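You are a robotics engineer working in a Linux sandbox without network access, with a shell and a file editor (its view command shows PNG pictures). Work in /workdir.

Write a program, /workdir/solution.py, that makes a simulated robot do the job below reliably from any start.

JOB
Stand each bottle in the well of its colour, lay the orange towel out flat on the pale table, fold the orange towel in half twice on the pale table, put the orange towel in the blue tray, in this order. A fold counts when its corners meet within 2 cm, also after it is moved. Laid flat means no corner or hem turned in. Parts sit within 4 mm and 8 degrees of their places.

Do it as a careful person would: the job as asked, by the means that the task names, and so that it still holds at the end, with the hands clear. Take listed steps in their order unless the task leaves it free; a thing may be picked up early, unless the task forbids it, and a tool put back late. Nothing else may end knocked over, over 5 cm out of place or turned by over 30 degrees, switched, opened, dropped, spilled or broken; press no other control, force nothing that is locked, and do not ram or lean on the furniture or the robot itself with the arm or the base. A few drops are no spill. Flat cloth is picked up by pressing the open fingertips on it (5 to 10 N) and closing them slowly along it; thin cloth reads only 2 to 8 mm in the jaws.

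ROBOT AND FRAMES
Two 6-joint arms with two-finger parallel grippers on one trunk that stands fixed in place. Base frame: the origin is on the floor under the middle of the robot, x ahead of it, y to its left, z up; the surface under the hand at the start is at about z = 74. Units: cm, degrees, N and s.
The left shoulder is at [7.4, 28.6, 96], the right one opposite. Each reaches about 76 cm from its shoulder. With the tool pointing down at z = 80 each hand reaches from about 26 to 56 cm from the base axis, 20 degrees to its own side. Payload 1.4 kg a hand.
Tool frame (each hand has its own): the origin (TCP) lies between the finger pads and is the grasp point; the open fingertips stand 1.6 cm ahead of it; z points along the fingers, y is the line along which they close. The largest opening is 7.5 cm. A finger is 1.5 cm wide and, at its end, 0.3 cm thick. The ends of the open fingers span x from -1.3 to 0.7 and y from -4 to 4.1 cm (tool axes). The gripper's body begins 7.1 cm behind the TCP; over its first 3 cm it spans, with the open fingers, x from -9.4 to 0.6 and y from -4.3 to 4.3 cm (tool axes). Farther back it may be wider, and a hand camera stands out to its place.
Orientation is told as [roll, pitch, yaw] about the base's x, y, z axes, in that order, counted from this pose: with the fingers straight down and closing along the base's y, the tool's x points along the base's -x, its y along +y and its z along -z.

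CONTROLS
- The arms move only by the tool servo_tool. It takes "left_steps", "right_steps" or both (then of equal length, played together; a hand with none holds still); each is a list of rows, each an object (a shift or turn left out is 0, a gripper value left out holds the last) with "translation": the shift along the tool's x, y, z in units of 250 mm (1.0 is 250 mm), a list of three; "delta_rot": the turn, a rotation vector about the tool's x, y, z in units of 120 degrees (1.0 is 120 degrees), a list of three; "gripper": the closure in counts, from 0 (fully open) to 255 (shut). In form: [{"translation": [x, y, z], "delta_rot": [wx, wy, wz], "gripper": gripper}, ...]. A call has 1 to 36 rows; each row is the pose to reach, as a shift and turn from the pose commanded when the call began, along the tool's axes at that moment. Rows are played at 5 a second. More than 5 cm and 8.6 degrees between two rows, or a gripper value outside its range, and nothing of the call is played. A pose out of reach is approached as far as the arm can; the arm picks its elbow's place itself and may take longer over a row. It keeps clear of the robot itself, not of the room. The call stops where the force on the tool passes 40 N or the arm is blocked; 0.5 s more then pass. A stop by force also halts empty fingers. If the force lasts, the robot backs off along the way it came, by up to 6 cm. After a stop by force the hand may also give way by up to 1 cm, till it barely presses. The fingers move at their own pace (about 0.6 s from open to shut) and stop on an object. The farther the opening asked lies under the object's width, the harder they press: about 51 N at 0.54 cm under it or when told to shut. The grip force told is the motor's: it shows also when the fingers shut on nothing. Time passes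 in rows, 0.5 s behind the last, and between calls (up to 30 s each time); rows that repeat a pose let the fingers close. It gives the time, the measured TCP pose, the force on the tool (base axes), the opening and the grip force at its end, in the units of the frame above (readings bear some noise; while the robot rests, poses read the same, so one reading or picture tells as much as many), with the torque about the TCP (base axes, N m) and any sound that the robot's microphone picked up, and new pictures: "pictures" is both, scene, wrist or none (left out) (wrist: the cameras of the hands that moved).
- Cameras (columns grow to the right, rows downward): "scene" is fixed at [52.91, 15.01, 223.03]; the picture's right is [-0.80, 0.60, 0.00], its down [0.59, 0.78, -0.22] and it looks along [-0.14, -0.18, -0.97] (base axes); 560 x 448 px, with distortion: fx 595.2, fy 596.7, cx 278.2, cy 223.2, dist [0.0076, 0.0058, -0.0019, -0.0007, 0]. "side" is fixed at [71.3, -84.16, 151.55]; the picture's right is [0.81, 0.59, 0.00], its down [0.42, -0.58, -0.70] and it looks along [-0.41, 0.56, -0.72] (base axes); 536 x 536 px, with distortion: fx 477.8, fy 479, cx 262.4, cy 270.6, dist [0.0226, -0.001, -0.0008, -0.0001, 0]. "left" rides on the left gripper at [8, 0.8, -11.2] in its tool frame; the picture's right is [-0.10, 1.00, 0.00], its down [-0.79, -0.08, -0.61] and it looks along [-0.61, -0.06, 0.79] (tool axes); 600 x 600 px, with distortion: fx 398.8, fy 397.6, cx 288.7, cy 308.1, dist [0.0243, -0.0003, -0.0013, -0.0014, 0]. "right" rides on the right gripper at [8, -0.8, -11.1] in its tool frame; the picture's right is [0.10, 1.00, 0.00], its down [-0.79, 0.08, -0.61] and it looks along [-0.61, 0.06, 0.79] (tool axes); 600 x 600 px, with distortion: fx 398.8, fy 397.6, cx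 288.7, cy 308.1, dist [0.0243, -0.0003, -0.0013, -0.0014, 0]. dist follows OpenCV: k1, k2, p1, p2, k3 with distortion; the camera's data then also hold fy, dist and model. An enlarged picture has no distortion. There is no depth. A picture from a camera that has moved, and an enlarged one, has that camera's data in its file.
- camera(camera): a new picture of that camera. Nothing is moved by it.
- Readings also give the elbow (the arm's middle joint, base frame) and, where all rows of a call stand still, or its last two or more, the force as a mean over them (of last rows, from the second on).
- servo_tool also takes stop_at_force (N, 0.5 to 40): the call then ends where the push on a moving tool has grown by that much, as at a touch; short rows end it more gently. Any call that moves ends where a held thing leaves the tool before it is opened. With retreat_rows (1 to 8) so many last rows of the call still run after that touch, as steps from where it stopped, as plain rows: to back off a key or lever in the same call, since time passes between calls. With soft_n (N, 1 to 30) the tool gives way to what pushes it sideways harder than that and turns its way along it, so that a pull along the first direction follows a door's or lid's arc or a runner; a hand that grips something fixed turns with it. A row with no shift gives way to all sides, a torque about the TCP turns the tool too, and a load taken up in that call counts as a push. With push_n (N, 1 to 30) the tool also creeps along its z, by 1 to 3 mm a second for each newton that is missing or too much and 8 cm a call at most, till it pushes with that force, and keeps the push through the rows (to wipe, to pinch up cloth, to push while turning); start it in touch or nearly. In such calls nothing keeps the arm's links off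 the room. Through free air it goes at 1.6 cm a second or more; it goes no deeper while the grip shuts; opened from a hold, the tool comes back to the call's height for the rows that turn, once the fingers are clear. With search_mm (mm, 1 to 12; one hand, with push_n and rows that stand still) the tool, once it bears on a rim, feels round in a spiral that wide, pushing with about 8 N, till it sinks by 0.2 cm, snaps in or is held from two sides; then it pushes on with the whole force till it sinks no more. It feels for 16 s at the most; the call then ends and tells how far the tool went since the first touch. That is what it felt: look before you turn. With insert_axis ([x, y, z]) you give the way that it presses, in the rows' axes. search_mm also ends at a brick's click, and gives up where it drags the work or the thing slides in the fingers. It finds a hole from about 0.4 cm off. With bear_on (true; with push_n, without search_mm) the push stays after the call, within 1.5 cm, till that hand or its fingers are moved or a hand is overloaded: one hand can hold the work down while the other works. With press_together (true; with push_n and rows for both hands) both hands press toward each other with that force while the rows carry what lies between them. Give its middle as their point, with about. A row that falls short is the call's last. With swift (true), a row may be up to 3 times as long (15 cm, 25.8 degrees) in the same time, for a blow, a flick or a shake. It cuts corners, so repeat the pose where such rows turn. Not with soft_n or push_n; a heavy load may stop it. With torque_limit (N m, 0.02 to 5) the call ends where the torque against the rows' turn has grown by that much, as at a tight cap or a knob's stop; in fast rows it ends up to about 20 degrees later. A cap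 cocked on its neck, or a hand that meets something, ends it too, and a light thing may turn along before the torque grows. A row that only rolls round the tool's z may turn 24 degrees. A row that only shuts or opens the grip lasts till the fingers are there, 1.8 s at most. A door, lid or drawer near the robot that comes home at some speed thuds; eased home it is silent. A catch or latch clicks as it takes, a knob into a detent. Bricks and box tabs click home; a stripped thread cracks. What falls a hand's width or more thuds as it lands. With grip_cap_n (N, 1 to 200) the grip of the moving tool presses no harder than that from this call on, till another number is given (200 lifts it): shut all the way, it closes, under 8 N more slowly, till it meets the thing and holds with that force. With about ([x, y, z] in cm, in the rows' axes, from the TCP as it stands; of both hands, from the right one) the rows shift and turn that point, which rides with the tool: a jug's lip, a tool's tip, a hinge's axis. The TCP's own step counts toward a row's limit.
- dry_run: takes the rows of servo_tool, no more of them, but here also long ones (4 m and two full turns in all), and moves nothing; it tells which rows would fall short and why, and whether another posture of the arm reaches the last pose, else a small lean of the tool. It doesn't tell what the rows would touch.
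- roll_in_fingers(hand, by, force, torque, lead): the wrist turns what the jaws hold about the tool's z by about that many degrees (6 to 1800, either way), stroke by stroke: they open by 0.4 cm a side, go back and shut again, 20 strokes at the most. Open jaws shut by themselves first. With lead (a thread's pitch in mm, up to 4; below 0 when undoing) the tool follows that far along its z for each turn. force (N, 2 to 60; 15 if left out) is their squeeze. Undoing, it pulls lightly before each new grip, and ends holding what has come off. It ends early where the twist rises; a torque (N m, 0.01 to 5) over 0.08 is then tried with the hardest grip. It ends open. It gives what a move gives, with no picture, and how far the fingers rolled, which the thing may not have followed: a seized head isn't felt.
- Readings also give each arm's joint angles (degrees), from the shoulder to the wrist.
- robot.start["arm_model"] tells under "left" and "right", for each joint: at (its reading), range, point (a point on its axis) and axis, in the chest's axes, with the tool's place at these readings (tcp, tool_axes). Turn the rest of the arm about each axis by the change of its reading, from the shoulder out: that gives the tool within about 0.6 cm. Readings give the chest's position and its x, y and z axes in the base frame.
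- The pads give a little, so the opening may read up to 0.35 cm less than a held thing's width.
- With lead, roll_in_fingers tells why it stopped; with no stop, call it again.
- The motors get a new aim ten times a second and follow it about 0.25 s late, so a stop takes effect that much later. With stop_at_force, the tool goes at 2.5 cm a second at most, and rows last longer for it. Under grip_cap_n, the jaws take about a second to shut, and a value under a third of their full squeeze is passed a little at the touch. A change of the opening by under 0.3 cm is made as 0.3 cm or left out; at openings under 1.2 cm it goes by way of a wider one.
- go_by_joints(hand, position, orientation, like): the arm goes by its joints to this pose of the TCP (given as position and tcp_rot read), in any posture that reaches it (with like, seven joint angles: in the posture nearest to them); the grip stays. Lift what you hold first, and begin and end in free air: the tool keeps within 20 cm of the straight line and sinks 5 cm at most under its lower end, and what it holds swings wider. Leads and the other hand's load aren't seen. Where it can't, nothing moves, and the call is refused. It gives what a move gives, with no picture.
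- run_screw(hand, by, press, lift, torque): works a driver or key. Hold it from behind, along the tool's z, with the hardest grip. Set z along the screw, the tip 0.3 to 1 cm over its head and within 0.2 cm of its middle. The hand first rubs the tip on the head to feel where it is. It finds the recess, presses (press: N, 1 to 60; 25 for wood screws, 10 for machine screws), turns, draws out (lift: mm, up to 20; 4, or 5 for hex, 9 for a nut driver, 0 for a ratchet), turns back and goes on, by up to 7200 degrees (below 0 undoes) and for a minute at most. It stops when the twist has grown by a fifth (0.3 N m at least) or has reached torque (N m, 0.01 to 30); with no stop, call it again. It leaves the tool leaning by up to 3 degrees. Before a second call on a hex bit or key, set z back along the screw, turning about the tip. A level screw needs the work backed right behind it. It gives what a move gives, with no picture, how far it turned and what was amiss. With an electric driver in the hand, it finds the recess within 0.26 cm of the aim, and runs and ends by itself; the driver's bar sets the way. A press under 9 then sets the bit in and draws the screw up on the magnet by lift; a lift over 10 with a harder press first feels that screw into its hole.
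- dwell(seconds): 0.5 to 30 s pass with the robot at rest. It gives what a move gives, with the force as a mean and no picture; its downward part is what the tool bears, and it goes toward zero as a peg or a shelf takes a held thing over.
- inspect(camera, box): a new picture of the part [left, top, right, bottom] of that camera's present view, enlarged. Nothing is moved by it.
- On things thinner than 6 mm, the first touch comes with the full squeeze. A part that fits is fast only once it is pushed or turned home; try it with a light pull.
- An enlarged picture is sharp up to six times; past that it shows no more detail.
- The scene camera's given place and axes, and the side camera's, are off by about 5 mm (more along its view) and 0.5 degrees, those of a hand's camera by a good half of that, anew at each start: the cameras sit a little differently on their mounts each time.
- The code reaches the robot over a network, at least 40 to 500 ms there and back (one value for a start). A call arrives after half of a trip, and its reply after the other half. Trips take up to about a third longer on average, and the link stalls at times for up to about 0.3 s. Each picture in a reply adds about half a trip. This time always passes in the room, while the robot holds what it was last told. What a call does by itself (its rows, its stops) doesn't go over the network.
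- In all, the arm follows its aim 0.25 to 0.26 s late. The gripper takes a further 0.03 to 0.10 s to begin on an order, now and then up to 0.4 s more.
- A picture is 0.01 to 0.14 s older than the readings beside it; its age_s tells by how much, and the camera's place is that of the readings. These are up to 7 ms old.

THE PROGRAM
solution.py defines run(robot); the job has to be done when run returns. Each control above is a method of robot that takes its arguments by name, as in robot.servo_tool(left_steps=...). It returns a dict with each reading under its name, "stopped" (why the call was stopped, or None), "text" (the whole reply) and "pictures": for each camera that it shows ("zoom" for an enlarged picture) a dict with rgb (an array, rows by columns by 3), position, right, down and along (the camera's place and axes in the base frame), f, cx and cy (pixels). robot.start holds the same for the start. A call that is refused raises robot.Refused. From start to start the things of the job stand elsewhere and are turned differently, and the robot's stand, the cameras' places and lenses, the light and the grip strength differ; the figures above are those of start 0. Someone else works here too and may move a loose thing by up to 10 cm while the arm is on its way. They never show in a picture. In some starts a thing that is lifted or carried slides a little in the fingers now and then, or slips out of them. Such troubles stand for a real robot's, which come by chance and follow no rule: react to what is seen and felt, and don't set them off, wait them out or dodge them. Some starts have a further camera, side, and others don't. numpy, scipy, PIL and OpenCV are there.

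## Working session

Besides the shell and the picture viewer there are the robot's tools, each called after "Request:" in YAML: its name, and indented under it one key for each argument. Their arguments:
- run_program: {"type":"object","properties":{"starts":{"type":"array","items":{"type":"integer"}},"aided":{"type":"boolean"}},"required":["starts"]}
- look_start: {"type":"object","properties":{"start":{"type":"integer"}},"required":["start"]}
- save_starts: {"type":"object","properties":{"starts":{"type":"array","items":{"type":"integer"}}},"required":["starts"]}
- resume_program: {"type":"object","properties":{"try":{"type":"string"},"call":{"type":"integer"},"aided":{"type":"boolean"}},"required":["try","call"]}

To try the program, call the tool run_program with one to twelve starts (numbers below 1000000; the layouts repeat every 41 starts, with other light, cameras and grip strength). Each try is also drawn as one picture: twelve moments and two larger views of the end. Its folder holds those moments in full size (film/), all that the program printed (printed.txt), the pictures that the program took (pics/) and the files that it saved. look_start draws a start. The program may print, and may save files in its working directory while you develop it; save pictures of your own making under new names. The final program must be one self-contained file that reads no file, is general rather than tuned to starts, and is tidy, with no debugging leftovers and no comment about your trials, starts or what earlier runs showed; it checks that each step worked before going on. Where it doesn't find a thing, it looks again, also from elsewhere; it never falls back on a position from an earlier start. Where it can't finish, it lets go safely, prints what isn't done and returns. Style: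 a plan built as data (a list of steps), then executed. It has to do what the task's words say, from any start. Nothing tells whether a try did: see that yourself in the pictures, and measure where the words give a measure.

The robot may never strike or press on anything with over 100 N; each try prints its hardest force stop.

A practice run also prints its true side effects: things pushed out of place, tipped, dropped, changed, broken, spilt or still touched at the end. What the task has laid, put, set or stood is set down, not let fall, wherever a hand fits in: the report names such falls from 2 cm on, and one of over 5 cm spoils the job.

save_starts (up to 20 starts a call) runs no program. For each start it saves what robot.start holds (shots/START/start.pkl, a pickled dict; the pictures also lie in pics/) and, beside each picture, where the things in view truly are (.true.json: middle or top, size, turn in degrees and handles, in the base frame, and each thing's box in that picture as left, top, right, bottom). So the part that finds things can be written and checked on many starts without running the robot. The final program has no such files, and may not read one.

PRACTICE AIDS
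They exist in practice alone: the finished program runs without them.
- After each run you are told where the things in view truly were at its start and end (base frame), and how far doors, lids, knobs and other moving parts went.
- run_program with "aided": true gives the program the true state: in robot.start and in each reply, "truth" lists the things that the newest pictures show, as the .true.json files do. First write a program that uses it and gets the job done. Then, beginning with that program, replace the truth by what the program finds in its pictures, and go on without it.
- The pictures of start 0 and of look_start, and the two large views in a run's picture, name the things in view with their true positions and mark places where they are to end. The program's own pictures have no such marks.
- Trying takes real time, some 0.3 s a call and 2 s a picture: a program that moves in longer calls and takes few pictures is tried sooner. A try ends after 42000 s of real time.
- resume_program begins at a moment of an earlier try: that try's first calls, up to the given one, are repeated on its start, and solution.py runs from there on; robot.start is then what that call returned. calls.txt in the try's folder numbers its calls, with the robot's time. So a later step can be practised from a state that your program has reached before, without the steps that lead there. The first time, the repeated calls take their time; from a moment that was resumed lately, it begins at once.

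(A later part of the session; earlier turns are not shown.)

View /workdir/viz/a.jpg

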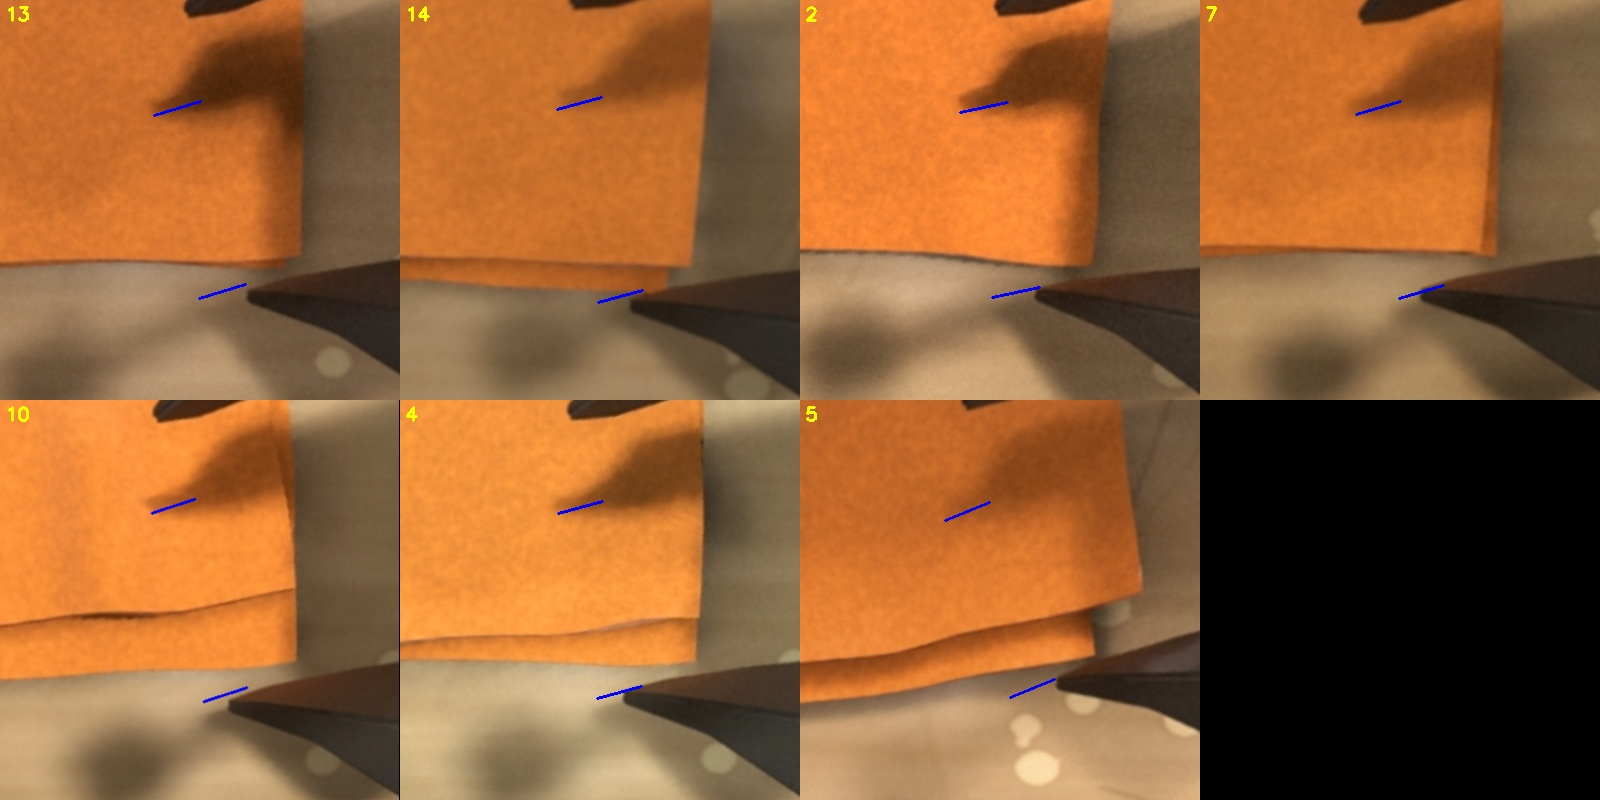

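```bash
cd /workdir && wc -l src/*.py && cat src/p8_towel.py
```

```text
     1 src/all.py
    77 src/dbg.py
    22 src/e1.py
    22 src/e2.py
    26 src/e3.py
    74 src/lib0.py
   105 src/old_p6.py
   516 src/p1_base.py
   185 src/p2_reach.py
   150 src/p3_calibrate.py
   289 src/p4_see.py
   332 src/p5_bottles.py
   121 src/p6_towel_see.py
   193 src/p7_cloth.py
   628 src/p8_towel.py
    84 src/p9_job.py
    13 src/res.py
    57 src/t1.py
    14 src/t10.py
    11 src/t11.py
    23 src/t12.py
    29 src/t13.py
     5 src/t14.py
     9 src/t15.py
    19 src/t16.py
     7 src/t17.py
     5 src/t18.py
     5 src/t19.py
    27 src/t2.py
    30 src/t20.py
    26 src/t21.py
    42 src/t22.py
    40 src/t23.py
    38 src/t24.py
    21 src/t25.py
    19 src/t26.py
    19 src/t27.py
    22 src/t28.py
     5 src/t29.py
    40 src/t3.py
    42 src/t4.py
    40 src/t5.py
    35 src/t6.py
    37 src/t7.py
    19 src/t8.py
    15 src/t9.py
     2 src/tb.py
    29 src/tcommon.py
    30 src/tfold.py
     2 src/tt.py
  3602 total
# ---------------------------------------------------------------- laying the towel flat

WORK_AREA = Grid((17, -62), (70, 16), 4)
HIGH_REACH = 73.8

# How corners are pinched: how far from the near edge, and how far the jaws are turned and tilted.
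# Two layers are taken nearly square to the edge, or the outer one would go slack between the hands.
Grip = namedtuple("Grip", "layers depth splay tilt")
SINGLE, DOUBLE = Grip(1, 3.5, SPLAY, 1.5), Grip(2, 4.6, 12.0, 7.0)


def survey_tray(rig, room):
    for _ in range(3):
        view = rig.look(TABLE.corners())
        with contextlib.suppress(Trouble):
            room.tray = find_tray(view, behind_arms(rig, view.table_points()))
            break
    return view


def survey_towel(rig, room, height=LAYER):
    """With the arms out of the way, find the tray and the towel's outline."""
    raise_hands(rig, room.obstacles())
    clear_view(rig, WORK_AREA.points(), room.obstacles())
    hidden = partial(behind_arms, rig)
    rough = find_towel(survey_tray(rig, room), hidden).points[::8]
    room.towel = find_towel(rig.look(np.vstack([rough + way for way in circle(3, count=8)])),
                            hidden, height)
    dbg_towel(room)  #dbg


def plan_lane(obstacles):
    """The room beside the flat towel where it fits best, and the frame of its near edge there."""
    x, y, facing = combinations((23, 25, 27), np.arange(-24, 3, 0.5), range(-16, 17, 4))
    x += abs(facing) / 5
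    hems = at_height(combinations(np.linspace(-3, 48, 35), TOWEL_WIDTH * np.r_[-0.5, 0.5]).T, 0)
    points = at_height(np.c_[x, y], BOARD_Z)[:, None] + hems @ turn_by(-facing[:, None] * UP)
    gap = np.min([box_distance(box, at_height(points, box.pose.p[2])).min(1) for box in obstacles], 0)
    best = np.argmin(np.maximum(6 - gap, 0) ** 2 + 99 * (gap < -0.4) + ((x - 23) / 2) ** 2
                     + ((y + 5) / 8) ** 2 + (facing / 8) ** 2)
    return gap[best], frame([x[best], y[best], TABLE_Z], facing[best])


def push_tray(rig, room, by):
    """Push the tray's outer wall: from within to move it aside, and from without to bring it back."""
    before, obstacles = room.tray.p, room.obstacles(but=["tray"])
    wall = -TRAY_SIZE[1] / 2 + 0.2 + 0.9 * np.sign(by)
    tips = placed(room.tray, [[0, wall + 2 * np.sign(by), 2], [0, wall - by, 2]])
    yaw, lean = combinations(bearing(room.tray.R[:, 1]) - np.r_[0, 180], range(-24, 25, 8))[..., None]
    ways = tip_pose(tips, attitude(yaw + [0, 0], lean))
    cost = (lean[:, 0] / 10) ** 2 + awkwardness(rig, "right", ways, obstacles, 7.0).max(1)
    cost += awkwardness(rig, "right", aloft(chosen(ways, np.s_[:, 0])), obstacles, 7.0)
    dbg("push tray", by, cost.min(), yaw[cost.argmin()], lean[cost.argmin()])  #dbg
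    if np.isinf(cost.min()):
        raise Trouble("the tray's wall is out of reach")
    start, end = (chosen(ways, (cost.argmin(), k)) for k in (0, 1))
    hover(rig, {"right": start}, room.obstacles(), 7.0)
    rig.go("right", start, stop_at_force=12)
    room.tray_shift += by
    rig.move({"right": [end, shifted(end, unit(start.p - end.p))]}, speed=5)
    rig.move({"right": [shifted(rig.arms["right"].aim, 4 * UP)]})
    survey_towel(rig, room)
    dbg("tray moved", (before - room.tray.p) @ room.tray.R)  #dbg
    room.tray_shift += np.clip((before - room.tray.p) @ room.tray.R[:, 1] / by - 1, -1, 0.3) * by


def spare_room(room, by=0.0):
    """The room beside the flat towel if the tray is moved aside by so much."""
    tray = slab(shifted(room.tray, -by * room.tray.R[:, 1]), TRAY_SIZE, 0.5)
    return plan_lane(room.obstacles(but=["tray"]) + [tray])[0]


def make_room(rig, room):
    """Move the tray aside as far as the towel needs, over bare table only."""
    need = next((by for by in (3, 4.5, 6, 7.5, 9) if spare_room(room, by) > 4.3), 10)
    beyond = TRAY_SIZE[1] / 2 + np.arange(3.0, need + 2)
    rows = placed(room.tray, at_height(combinations(-beyond, range(-17, 18))[::-1].T, 0))
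    clear_view(rig, rows, room.obstacles())
    view = rig.look(rows)
    taken = (sample(wooden(view), view.pixel(rows)) < 0.5) & view.shows(rows, 2) & ~behind_arms(rig, rows)
    blocked = beyond[taken.reshape(len(beyond), -1).mean(1) > 0.15] - TRAY_SIZE[1] / 2
    dbg("make room", need, taken.reshape(len(beyond), -1).mean(1))  #dbg
    by = np.min(blocked - 1.5, initial=need)
    if by < 1:
        raise Trouble("there is no bare table beside the tray")
    push_tray(rig, room, by)


def confirm_towel(rig, room, hand, point):
    """Make sure, by the camera of a hovering hand, that the towel still lies as it did at this point."""
    view, loop = rig.hand_view(hand), room.towel.points
    inward = unit(np.cross(UP, np.roll(loop, -8, 0) - np.roll(loop, 8, 0)))
    near = norm((loop - point)[:, :2]) < 9
    bare = wooden(view) & (tint(view)[..., 0] < 0.24)
    cloth = coloured(view, "orange") & (view.rgb[..., 0] > 110)
    for depth, wrong in ((2.5, bare), (-2.5, cloth)):
        probes = np.array([at_height(loop + depth * inward, z)[near] for z in (TABLE_Z, point[2])])
        seen = view.shows(probes).all(0)
        dbg("confirm", hand, depth, seen.sum(), np.sum(sample(wrong, view.pixel(probes)).min(0) > 0.5))  #dbg
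        if np.sum(sample(wrong, view.pixel(probes)).min(0) > 0.5) > 0.3 * seen.sum() + 3:
            raise Trouble("the towel is not where it was")


def take_edge(rig, room, corners, grip, goal, splay):
    """Pinch up the corners of the towel's near edge, to lay them down at the frame goal.

    Gives the hands' yaws to the edge, and where each holds the cloth, counted from its corner.
    """
    line, height = edge_between(*corners), grip.layers * LAYER
    corners, pinches, then = dict(zip(HANDS, corners)), {}, {}
    for hand, side in HANDS.items():
        anchor = corners[hand] + line.R @ [grip.depth, -2.7 * side, height]
        pinches[hand] = Pinch(anchor, bearing(line.R[:, 0]) - side * grip.splay, 5.8, grip.tilt)
        end = Pose(placed(goal, local(line, anchor) + 3 * UP),
                   goal.R @ turn("z", side * (splay + grip.splay)))
        then[hand] = joined(end, inverted(Pose(anchor, line.R)))
    cost, poses = plan_pinches(rig, pinches, room.obstacles(), 6, then)
    dbg("take edge", cost, {h: (yaw_of(p.R).round(), p.R[:, 2]) for h, p in poses.items()})  #dbg
    if np.isinf(cost):
        raise Trouble("the towel's corners are out of reach")
    hover(rig, poses, room.obstacles(), 5.8)
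    for hand in HANDS:
        confirm_towel(rig, room, hand, corners[hand] + (height + 0.8) * UP)
    pinned = pinch_cloth(rig, pinches, poses)
    dbg_hold(rig)  #dbg
    return ({hand: yaw_to_cloth(pinches[hand], poses[hand]) for hand in HANDS},
            {hand: (pinned[hand] - corners[hand]) @ line.R for hand in HANDS})


def corner_pairs(outline):
    """Pairs of a left and a right corner, the likeliest ends of a near, short edge first."""
    pairs = []
    for left, right in itertools.permutations(find_corners(outline), 2):
        line, apart = edge_between(left.point, right.point), norm(left.point - right.point)
        facing = abs(bearing(line.R[:, 0]))
        if facing < 100 and 9 < apart < 36:
            cloth = local(line, outline.points)[:, 0]
            doubt = (np.sqrt(min(left.flaw, 16)) + np.sqrt(min(right.flaw, 16))
                     + max(facing - 30, 0) / 10 + line.p[0] / 4 + min(-cloth.min(), cloth.max()) / 3
                     + abs(apart - TOWEL_WIDTH) / (4 if apart < TOWEL_WIDTH else 2))
            pairs.append((doubt, left, right))
    return [pair[1:] for pair in sorted(pairs, key=lambda pair: pair[0])]


def open_edge(outline):
    """The left and right end of a short edge that lies open toward the robot, if there is one."""
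    if area_within(outline.points) < 0.5 * TOWEL_LENGTH * TOWEL_WIDTH:
        return None
    for left, right in corner_pairs(outline):
        facing = bearing(left.point - right.point) - 90
        if (abs(norm(left.point - right.point) - TOWEL_WIDTH + 0.8) < 1.8 and abs(facing) < 45
                and all(corner.flaw < 6 and abs(wrapped(bearing(corner.inward) - facing + 45 * side)) < 20
                        for corner, side in ((left, 1), (right, -1)))):
            return left.point, right.point
    return None


def tip_pinches(outline, tip, depth):
    """Pinches at a tip of the towel, and beside it in case it lies against something."""
    for steps in (0, 10, -10, 20, -20):
        loop = np.roll(outline.points, -norm(outline.points - tip).argmin() - steps, 0)
        inward = unit(np.cross(UP, loop[10] - loop[-10]))
        yield Pinch(loop[0] + depth * inward + 1.4 * UP, bearing(inward), 6.2, 8.0 if depth < 6.2 else 3.0)


def take_tip(rig, room, lane, hands, tips, depth=4.3):
    """Pinch up the first of these tips that is in reach; gives the hand and its yaw to the cloth."""
    for tip, hand in itertools.product(tips, hands):
        later = Pose(placed(lane, [15, 12 * HANDS[hand], 10]), lane.R @ turn("z", -18 * HANDS[hand]))
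        for pinch in tip_pinches(room.towel, tip, depth + 0.5 * (room.misses % 3)):
            then = {hand: joined(later, inverted(frame(pinch.anchor, pinch.inward)))}
            cost, poses = plan_pinches(rig, {hand: pinch}, room.obstacles(), 12, then)
            dbg("tip", hand, pinch.anchor, round(pinch.inward), cost)  #dbg
            if np.isfinite(cost):
                hover(rig, poses, room.obstacles(), pinch.opening)
                room.misses += 1
                pinch_cloth(rig, {hand: pinch}, poses)
                room.misses = 0
                return hand, yaw_to_cloth(pinch, poses[hand])
    raise Trouble("no tip of the towel is in reach")


# Cloth that was caught from below leaves the jaws sideways, and so toward the other hand.
SIDEWAYS = {"left": -90, "right": 90}
HANG_HEIGHT = 63.0


def hang(rig, room, lane, hand):
    """Let the towel hang from one hand alone, high over the lane."""
    other = opposite(hand)
    if other in holding(rig):
        rig.set_jaws([other], FULL_OPENING, rest=2)
    raise_hands(rig, room.obstacles(), [other])
    make_way(rig, other, room.obstacles() + [hanging_room(rig, hand)])
    heights = np.linspace(rig.arms[hand].tip[2] - TABLE_Z, HANG_HEIGHT, 3)[1:]
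    carry(rig, [station({hand: SIDEWAYS[hand]}, lane, 17, height, 12, 0, 60) for height in heights],
          room.obstacles(), speed=18)


def hanging_room(rig, hand):
    return Box(frame(rig.arms[hand].tip - 28 * UP, 0), 16 * UP, 9.0)


def level_pose(rig, hand, point, back, obstacles, apart):
    """A pose in which a nearly level hand faces a point, turned from its present way by about apart."""
    yaw, lean = combinations(range(-120, 121, 10), (65, 72, 80, 88))
    poses = Pose(point - back * heading(yaw), attitude(yaw, lean))
    now = bearing(point - rig.arms[hand].pose.p)
    cost = ((abs(wrapped(yaw - now)) - apart) / 15) ** 2 + ((lean - 86 + back) / 12) ** 2
    for pose in (poses, shifted(poses, -4 * heading(yaw) - 2 * UP)):
        cost += awkwardness(rig, hand, pose, obstacles + [PLATE_BERTH], FULL_OPENING)
    dbg("level pose", hand, point, yaw[cost.argmin()], lean[cost.argmin()], cost.min())  #dbg
    if np.isinf(cost.min()):
        raise Trouble("the hanging towel's end is out of reach")
    return chosen(poses, cost.argmin())


def find_lowest(rig, room, hand):
    """The lowest point of the hanging towel, as a hand's camera sees it from two sides at its level."""
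    top, obstacles = rig.arms[opposite(hand)].tip, room.obstacles()
    lowest, earlier = top - 49 * UP, None
    for _ in range(5):
        pose = level_pose(rig, hand, at_height(top, max(lowest[2], TABLE_Z + 9) + 4), 14, obstacles,
                          45 if earlier else 0)
        approach(rig, {hand: pose}, obstacles + [hanging_room(rig, opposite(hand))],
                 opening=FULL_OPENING, rest=1)
        sight = sight_lowest(rig.hand_view(hand), top)
        lowest, other = nearest_points(sight, earlier or (top, UP))
        dbg("lowest", lowest - top, other - top, sight[1]); dbg("     ", *_true_towel())  #dbg
        if earlier and norm(lowest - other) < 1 and norm((lowest - top)[:2]) < 12:
            return (lowest + other) / 2
        lowest, earlier = nearest_points(sight, (top, UP))[0], sight if abs(sight[1][2]) < 0.2 else None
    raise Trouble("the hanging towel's end cannot be made out")


def catch_lowest(rig, room, hand):
    """Take the lowest point of the hanging towel, which is always a corner."""
    for attempt in range(3):
        lowest, start = find_lowest(rig, room, hand), rig.arms[hand].aim
        pose = level_pose(rig, hand, lowest + (1.7 + 0.6 * attempt) * UP, -0.3, room.obstacles(), 0)
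        way = heading(bearing(pose.R[:, 2]))
        rig.go(hand, shifted(pose, -4 * way - 2.5 * UP), shifted(pose, -2 * UP), pose, speed=14)
        if PICS: rig.hand_view(hand)  #dbg
        rig.set_jaws([hand], 0.0, rest=1)
        if PICS: rig.hand_view(hand); dbg("caught", hand_span(rig), *_true_towel())  #dbg
        if hand in holding(rig):
            return
        rig.go(hand, start, opening=FULL_OPENING)
    raise Trouble(f"the {hand} hand missed the hanging towel's end")


def tip_over(rig, room, lane, highs):
    """Hold the towel slanting up to each of these hands in turn, and level in between."""
    length = 0.93 * hand_span(rig)
    span = max(0.54 * length, 19)
    drop = np.sqrt(max(length ** 2 - span ** 2, 0))
    first, last = (station(SIDEWAYS, shifted(lane, HANDS[high] * (6 - span / 2) * lane.R[:, 1]), 15,
                           [HANG_HEIGHT - 4 - drop * (hand != high) for hand in HANDS], span, 0, 60)
                   for high in highs)
    level = station(SIDEWAYS, lane, 13, HANG_HEIGHT - 4 - drop / 2, max(length, span), 0, 60)
    carry(rig, [first, level], room.obstacles(), speed=18)  #dbg
    dbg_side(rig, 32)  #dbg
    carry(rig, [last], room.obstacles(), speed=18); dbg_side(rig, 32); return  #dbg
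    carry(rig, [first, level, last], room.obstacles(), speed=18)


# Speed, rest and places (ahead, height) that lay a hanging towel away from the robot. Its free end
< truncated lines 320-381 >
...m.obstacles(),
              speed=speed, rest=rest)
    let_go(rig, dict.fromkeys(yaws, -lane.R[:, 0]), room.obstacles())


def hand_span(rig):
    return norm(rig.arms["left"].tip - rig.arms["right"].tip)


def taut_span(width, holds, grip):
    return width + holds["left"][1] - holds["right"][1] + 0.3 + 0.03 * grip.splay


def lift_edge(rig, room, lane, corners):
    """Lift the towel by the corners of its near edge; gives the hands' yaws and span."""
    yaws, holds = take_edge(rig, room, corners, SINGLE, lane, -SPLAY)
    over, span = partial(station, yaws, edge_between(*corners)), taut_span(TOWEL_WIDTH, holds, SINGLE)
    carry(rig, [over(4, 9, span, -SPLAY, 30), over(8, 28, span, -SPLAY / 2, 45)], room.obstacles(), speed=16)
    return yaws, span


def glance(rig, near, height):
    """The outline of what lies beyond the frame near, while the hands hold the towel."""
    view = rig.look(placed(near, rectangle(46, TOWEL_WIDTH + 10) + [29, 0, 0]))
    return find_towel(view, partial(behind_arms, rig), height)


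def draw_out(rig, room, lane, yaws, span):
    """Set the hanging towel's free end down far away, and draw the rest back to the robot."""
    over, obstacles = partial(station, yaws, lane), room.obstacles()
    reach = next(ahead for ahead in np.arange(52, 0, -0.5) if all(
        norm((placed(lane, [ahead, side * span / 2, 0]) - shoulder(hand))[:2]) < HIGH_REACH
        for hand, side in HANDS.items()))
    carry(rig, [over(26, 47, span, 0, 60), over(reach, 45.5, span, 0, 60)], obstacles, speed=16, rest=4)
    carry(rig, [over(reach - back, height, span, 0, 60) for back, height in ((0, 43.3), (3, 41.3), (7, 38.5))],
          obstacles, speed=6)
    carry(rig, [over(reach - 19, 27, span, -10, 45), over(max(reach - 30, 11), 16, span, -20, 30),
                over(6.5, 7, span, -SPLAY, 20), over(0.5, 1.6, span, -SPLAY, 15)],
          obstacles + [PLATE_BERTH._replace(rounding=3.8)], speed=11)
    dbg_hold(rig)  #dbg
    let_go(rig, {hand: -lane.R @ heading(-side * SPLAY) for hand, side in HANDS.items()},
           obstacles, (0.7, 1.8))


def flatten_towel(rig, room):
    """Hanging free opens one end of the towel, so it is laid out one way and then the other."""
    lane, edge = plan_lane(room.obstacles())[1], open_edge(room.towel)
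    last, room.laid = room.laid, None
    if edge and last != "folded":
        yaws, span = lift_edge(rig, room, lane, edge)
        lay_out = draw_out if last is shake_out else shake_out
    else:
        yaws, span = take_short_edge(rig, room, lane, last == "folded")
        lay_out = shake_out
    lay_out(rig, room, lane, yaws, span)
    room.laid = lay_out
    dbg("LAID", lay_out.__name__)  #dbg
    survey_towel(rig, room)


def lies_flat(room):
    sharp = [corner for corner in find_corners(room.towel) if corner.flaw < 8]
    return len(sharp) == 4 and has_size(room, WHOLE_WIDTH, WHOLE_LENGTH, 1.2)


# ---------------------------------------------------------------- folding and putting away

WHOLE_LENGTH, WHOLE_WIDTH = (43.5, 46.2), (27.8, 31.6)
HALF_LENGTH, HALF_WIDTH = (20.2, 23.8), (12.5, 16.5)

# The hands rise from the near edge and fall to 2 cm short of their goal, through places (ahead,
# height, share of the splay). There the crease should lie at depths from the far edge. The goal is
# the mirror image of the hold, less short at the left and right end, and aside to the left.
Fold = namedtuple("Fold", "grip rise fall depths short aside gain")
# Lifting the whole towel's edge high draws its far end into reach. Its upper half is laid a little
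# to the left, since the second fold will need less cloth for the inner layer than for the outer.
FIRST_FOLD = Fold(SINGLE, [(5, 6, -1), (6, 27, -0.4), (12, 17, 0)],
                  [(-7, 14.5, 0.3), (-2.7, 10, 0.7), (0, 3.3, 1)], (23.15, 22.85), (1.7, 1.0), 1.0, 1.8)
SECOND_FOLD = Fold(DOUBLE, [(6, 6, -1), (10, 8.5, -0.4)],
                   [(-8, 10.5, 0), (-3, 8.5, 0.6), (0, 4.5, 1)], (15.5, 15.5), (0.3, 0.0), 0.0, 0.0)


def plan_slide(rig, obstacles, now, goal, spots):
    """The cost and the hands' ways for sliding the towel by two spots on it."""
    twist = wrapped(bearing(goal.R[:, 0]) - bearing(now.R[:, 0]))
    yaw, lean, later = combinations(range(-180, 180, 15), *[range(-30, 31, 15)] * 2)[..., None]
    shares = np.linspace(0, 1, 7)
    frames = Pose(now.p + np.minimum(2 * shares[:, None], 1) * (goal.p - now.p),
                  turn("z", shares * twist) @ now.R)
    R = attitude(yaw + shares * twist, lean + shares * (later - lean))
    ways = {hand: tip_pose(frames.p + frames.R @ at_height(spot, 2 * LAYER), R)
            for hand, spot in zip(HANDS, spots)}
    return best_pair(ways, {
        hand: (np.hypot(lean, later)[:, 0] / 30) ** 2
        + awkwardness(rig, hand, way, obstacles, 6.0).max(1)
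        + awkwardness(rig, hand, aloft(chosen(way, np.s_[:, 0])), obstacles, 6.0)
        for hand, way in ways.items()})


def slide_towel(rig, room, now, twists, places, holds):
    """Press open fingers on the towel and slide it, with the first of these choices that will do."""
    obstacles = room.obstacles()
    lane = plan_lane(obstacles)[1]
    for twist, ahead, spots in itertools.product(twists, places, holds):
        goal = Pose(placed(lane, [ahead, 0, 0]), lane.R @ turn("z", twist))
        cost, ways = plan_slide(rig, obstacles, now, goal, spots)
        dbg("slide", spots, twist, cost, {h: (yaw_of(w.R)[[0, -1]], w.R[[0, -1], 2, 0]) for h, w in ways.items()})  #dbg
        if np.isfinite(cost):
            break
    else:
        raise Trouble("the towel cannot be slid from where it lies")
    hover(rig, {hand: chosen(way, 0) for hand, way in ways.items()}, obstacles, 6.0)
    rig.travel({hand: [chosen(way, 0)] for hand, way in ways.items()}, speed=8, loaded=True)
    rig.travel({hand: [chosen(way, k) for k in (0, 0, 0, *range(len(way.p)))]
                for hand, way in ways.items()}, speed=5, push_n=2)
    rig.move({hand: [shifted(arm.aim, 2.5 * UP)] for hand, arm in rig.arms.items()})


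def turn_towel(rig, room):
    """Slide the halved towel round, so that its hems lie to the right."""
    sheet = fit_sheet(room.towel)
    facing = bearing(sheet.pose.R[:, 0]) - 90 * (sheet.sides[0] < sheet.sides[1])
    slide_towel(rig, room, frame(sheet.pose.p, facing), (-92, -80), (18.5, 15.5),
                [((-7.5, aside), (7.5, -aside)) for aside in (10.5, 7.5)])
    survey_towel(rig, room, 2 * LAYER)


def take_middle(rig, room, end):
    """Pinch up both ends of the flat towel's middle line; gives the hands' yaws and that line.

    The jaws close a little askew, which sets the far half off to the left: the second fold will
    need less cloth for its inner layer than for its outer one.
    """
    sheet = fit_sheet(room.towel)
    if norm((placed(sheet.pose, [0, 12.6, 0]) - shoulder("left"))[:2]) > 50:
        slide_towel(rig, room, sheet.pose, [0], [16], [((-back, 10.5), (-back, -10.5)) for back in (13, 9)])
        survey_towel(rig, room)
    corners, opening = fit_sheet(room.towel).corners, OPENING
    ends = corners[[3, 2]] + 22.6 * unit(corners[:2] - corners[[3, 2]])
    line, width = edge_between(*ends), norm(ends[0] - ends[1])
    way = bearing(line.R[:, 0]) - SKEW
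    pinches = {hand: Pinch(placed(line, [0, side * (width / 2 - 2), LAYER]) + opening / 2 * heading(way),
                           way, opening, 0, 0) for hand, side in HANDS.items()}
    cost, poses = plan_pinches(rig, pinches, room.obstacles(), 0.5,
                               dict.fromkeys(HANDS, joined(end, inverted(line))))
    dbg("take middle", cost, line.p, {h: (yaw_of(p.R).round(), p.R[:, 2]) for h, p in poses.items()})  #dbg
    if np.isinf(cost):
        raise Trouble("the towel's middle is out of reach")
    hover(rig, poses, room.obstacles(), opening)
    for hand, point in zip(HANDS, ends):
        confirm_towel(rig, room, hand, point + 1.4 * UP)
        descend(rig, hand, shifted(poses[hand], UP), 0.15)
    pinned = pinch_cloth(rig, pinches, {hand: shifted(arm.aim, -UP) for hand, arm in rig.arms.items()}, True)
    dbg("pinned", {h: local(line, p) for h, p in pinned.items()}); dbg_hold(rig, True)  #dbg
    return {hand: yaw_to_cloth(pinches[hand], poses[hand]) for hand in HANDS}, line


OPENING, SKEW, LEAN = 5.0, 11.0, 56


def halve_towel(rig, room):
    """Lift the towel by its middle till the halves hang together, and draw them back to the robot.

    The hands lean so far that the bend under them makes up for the bend at the table.
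    """
    obstacles = room.obstacles()
    lane = plan_lane(obstacles)[1]
    yaws, line = take_middle(rig, room, Pose(placed(lane, [10, 0, 2]), lane.R @ turn("y", -30)))
    over, span, room.laid = partial(station, yaws), hand_span(rig) + 0.4, "folded"
    carry(rig, [over(line, 0, 12, span, 0, 20), over(line, 0, 23.5, span, 0, 30, 20),
                over(lane, 39, 23, span, 0, 30, LEAN)], obstacles, 9, speed=12, rest=4)
    dbg_side(rig)  #dbg
    for speed, path in ((6, [(37, 21.8, LEAN), (24, 15.3, LEAN)]), (12, [(16, 7, 40), (10, 2, 25)])):
        carry(rig, [over(lane, ahead, height, span, 0, 30, lean) for ahead, height, lean in path],
              obstacles, 9, speed=speed)
        dbg_side(rig)  #dbg
    let_go(rig, dict.fromkeys(HANDS, -lane.R[:, 0]), obstacles)
    survey_towel(rig, room, 2 * LAYER)


def fold_towel(rig, room, fold):
    """Lay the near edge on the far one."""
    sheet, obstacles, grip = fit_sheet(room.towel), room.obstacles(), fold.grip
    near, width = edge_between(*sheet.corners[:2]), max(sheet.sides[0], sheet.sides[2] - 0.5)
    yaws, holds = take_edge(rig, room, sheet.corners[:2], grip,
                            Pose(placed(near, [22, 0, 0]), near.R), grip.splay)
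    over, span, thick = partial(station, yaws), taut_span(width, holds, grip), grip.layers * LAYER

    def ending(short):
        return edge_between(*(
            placed(far, holds[hand] * [-1, 1, 0] + [-by, fold.aside + side * width / 2, 0])
            for (hand, side), by in zip(HANDS.items(), short)))

    def arc(line, path):
        return [over(line, ahead, height, span, share * grip.splay, 25) for ahead, height, share in path]

    carry(rig, arc(near, fold.rise), obstacles, speed=12)
    far = find_far_edge(glance(rig, near, thick), near, sheet.sides[2] + 0.3)
    dbg("far edge", local(near, far.p), bearing(far.R[:, 0]) - bearing(near.R[:, 0]), holds)  #dbg
    dbg_side(rig)  #dbg
    carry(rig, arc(ending(np.add(fold.short, 2)), fold.fall), obstacles, speed=10)
    # The crease rolls on by half of the way that the hands go.
    behind = find_crease(glance(rig, near, 2 * thick), far, width, fold.depths)
    end = ending(fold.short - np.clip(fold.gain * behind, -2, 3))
    carry(rig, [over(end, 0, 0.8 + 2 * thick, min(span, hand_span(rig)), grip.splay, 25)],
          obstacles, speed=5)
    dbg_hold(rig)  #dbg
    let_go(rig, {hand: far.R @ heading(side * grip.splay) for hand, side in HANDS.items()},
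           obstacles, (2.2, 3.3))
    room.packet_facing = 0.0
    survey_towel(rig, room, 2 * thick)


def has_size(room, across, ahead, ragged=2.4):
    """Whether the towel is a neat rectangle whose sides are within these bounds."""
    sheet = fit_sheet(room.towel)
    least, most = np.transpose(2 * [across, ahead])
    return sheet.ragged < ragged and np.all((least < sheet.sides) & (sheet.sides < most))


def is_turned(room):
    return has_size(room, HALF_LENGTH, WHOLE_WIDTH)


def is_halved(room):
    return has_size(room, WHOLE_WIDTH, HALF_LENGTH) or is_turned(room)


def is_quartered(room):
    return has_size(room, HALF_LENGTH, HALF_WIDTH) or has_size(room, HALF_WIDTH, HALF_LENGTH)


def is_stowed(room):
    inside = np.all(abs(local(room.tray, room.towel.points))[:, :2] < TRAY_SIZE[:2] / 2)
    return inside and is_quartered(room)


def tray_walls(tray):
    length, width, height = TRAY_SIZE
    return [slab(shifted(tray, tray.R @ [x * length / 2, y * width / 2, 0]),
                 np.array([abs(y) * length, abs(x) * width, height]) + 0.2)
            for x, y in ((1, 0), (-1, 0), (0, 1), (0, -1))]


def take_spine(rig, room, spine):
    """Nip the folded towel's second crease like a book's spine; gives the hand's yaw to it.

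    A deeper bite would take in more of the upper half than of the lower, and drag it askew.
    """
    hand, obstacles, widths = "right", room.obstacles(), np.r_[np.arange(6.5, 1.2, -0.5), 0]
    pinch = Pinch(placed(spine, [2.0, -0.5, 5.8]), bearing(spine.R[:, 0]), widths[0], 56.0)
    later = Pose(spine.p + [0, -15, 5], turn("yz", [pinch.tilt, 60]))
    cost, poses = plan_pinches(rig, {hand: pinch}, obstacles, 4, {hand: joined(later, inverted(spine))})
    dbg("spine", cost, yaw_of(poses[hand].R), poses[hand].R[:, 2])  #dbg
    if np.isinf(cost):
        raise Trouble("the folded towel is out of reach")
    hover(rig, poses, obstacles, pinch.opening)
    confirm_towel(rig, room, hand, spine.p + 3.5 * UP)
    descend(rig, hand, poses[hand], 0.2)
    aim = rig.arms[hand].aim
    rig.move({hand: [closed_to(pinch, aim, max(width, 1)) for width in widths]}, opening=widths)
    check_hold(rig, [hand])
    dbg_hold(rig)  #dbg
    return yaw_to_cloth(pinch, aim)


def put_in_tray(rig, room):
    """Tow the folded towel over the tray's rim by its spine: hanging free would fan out its corners."""
    corners = fit_sheet(room.towel).corners
    spine = max((edge_between(corners[k - 1], corners[k]) for k in range(4)),
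                key=lambda edge: edge.R[:, 0] @ heading(room.packet_facing))
    yaw = take_spine(rig, room, spine)
    middle = Pose(placed(spine, [7.3, 0, 0]), spine.R)

    def towed(line, ahead, height, tilt):
        R = line.R @ attitude(yaw, 0, -np.sign(yaw) * tilt)
        return {"right": Pose(placed(line, [ahead - 5.8, -0.5, height]), R)}, 12

    for _ in range(3):
        tray = room.tray
        goal = frame(tray.p, 90 + 0.65 * bearing(tray.R[:, 0]))
        way, twist = placed(goal, [25, 0, 0]) - middle.p, turn_vector(goal.R @ middle.R.T)
        # The towel is pulled as early in its turn as can be, and pushed as late.
        frames = [Pose(middle.p + np.minimum(share * way, share ** 2 * way),
                       turn_by(share * twist) @ middle.R) for share in np.linspace(0, 1, 5)]
        room.packet_facing, middle = 60, frames[-1]
        carry(rig, [towed(line, 0, 2.6, 20) for line in frames], room.obstacles(), speed=5)
        survey_tray(rig, room)
        if norm(room.tray.p - tray.p) < 2:
            break
    obstacles, room.packet_facing = room.obstacles(but=["tray"]) + tray_walls(room.tray), 90
    carry(rig, [towed(goal, *place) for place in ((21.3, 9, 10), (15, 9.5, 6), (9, 8.5, 6))],
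          obstacles, speed=7)
    dbg_side(rig, 18)  #dbg
    carry(rig, [towed(goal, *place) for place in ((3.5, 6.5, 6), (0, 2.6, 10))], obstacles, speed=7)
    dbg_side(rig, 18)  #dbg
    rig.set_jaws(["right"], [1.5, 2.5, 3.5, 4.5])
    survey_towel(rig, room, 4 * LAYER)
```

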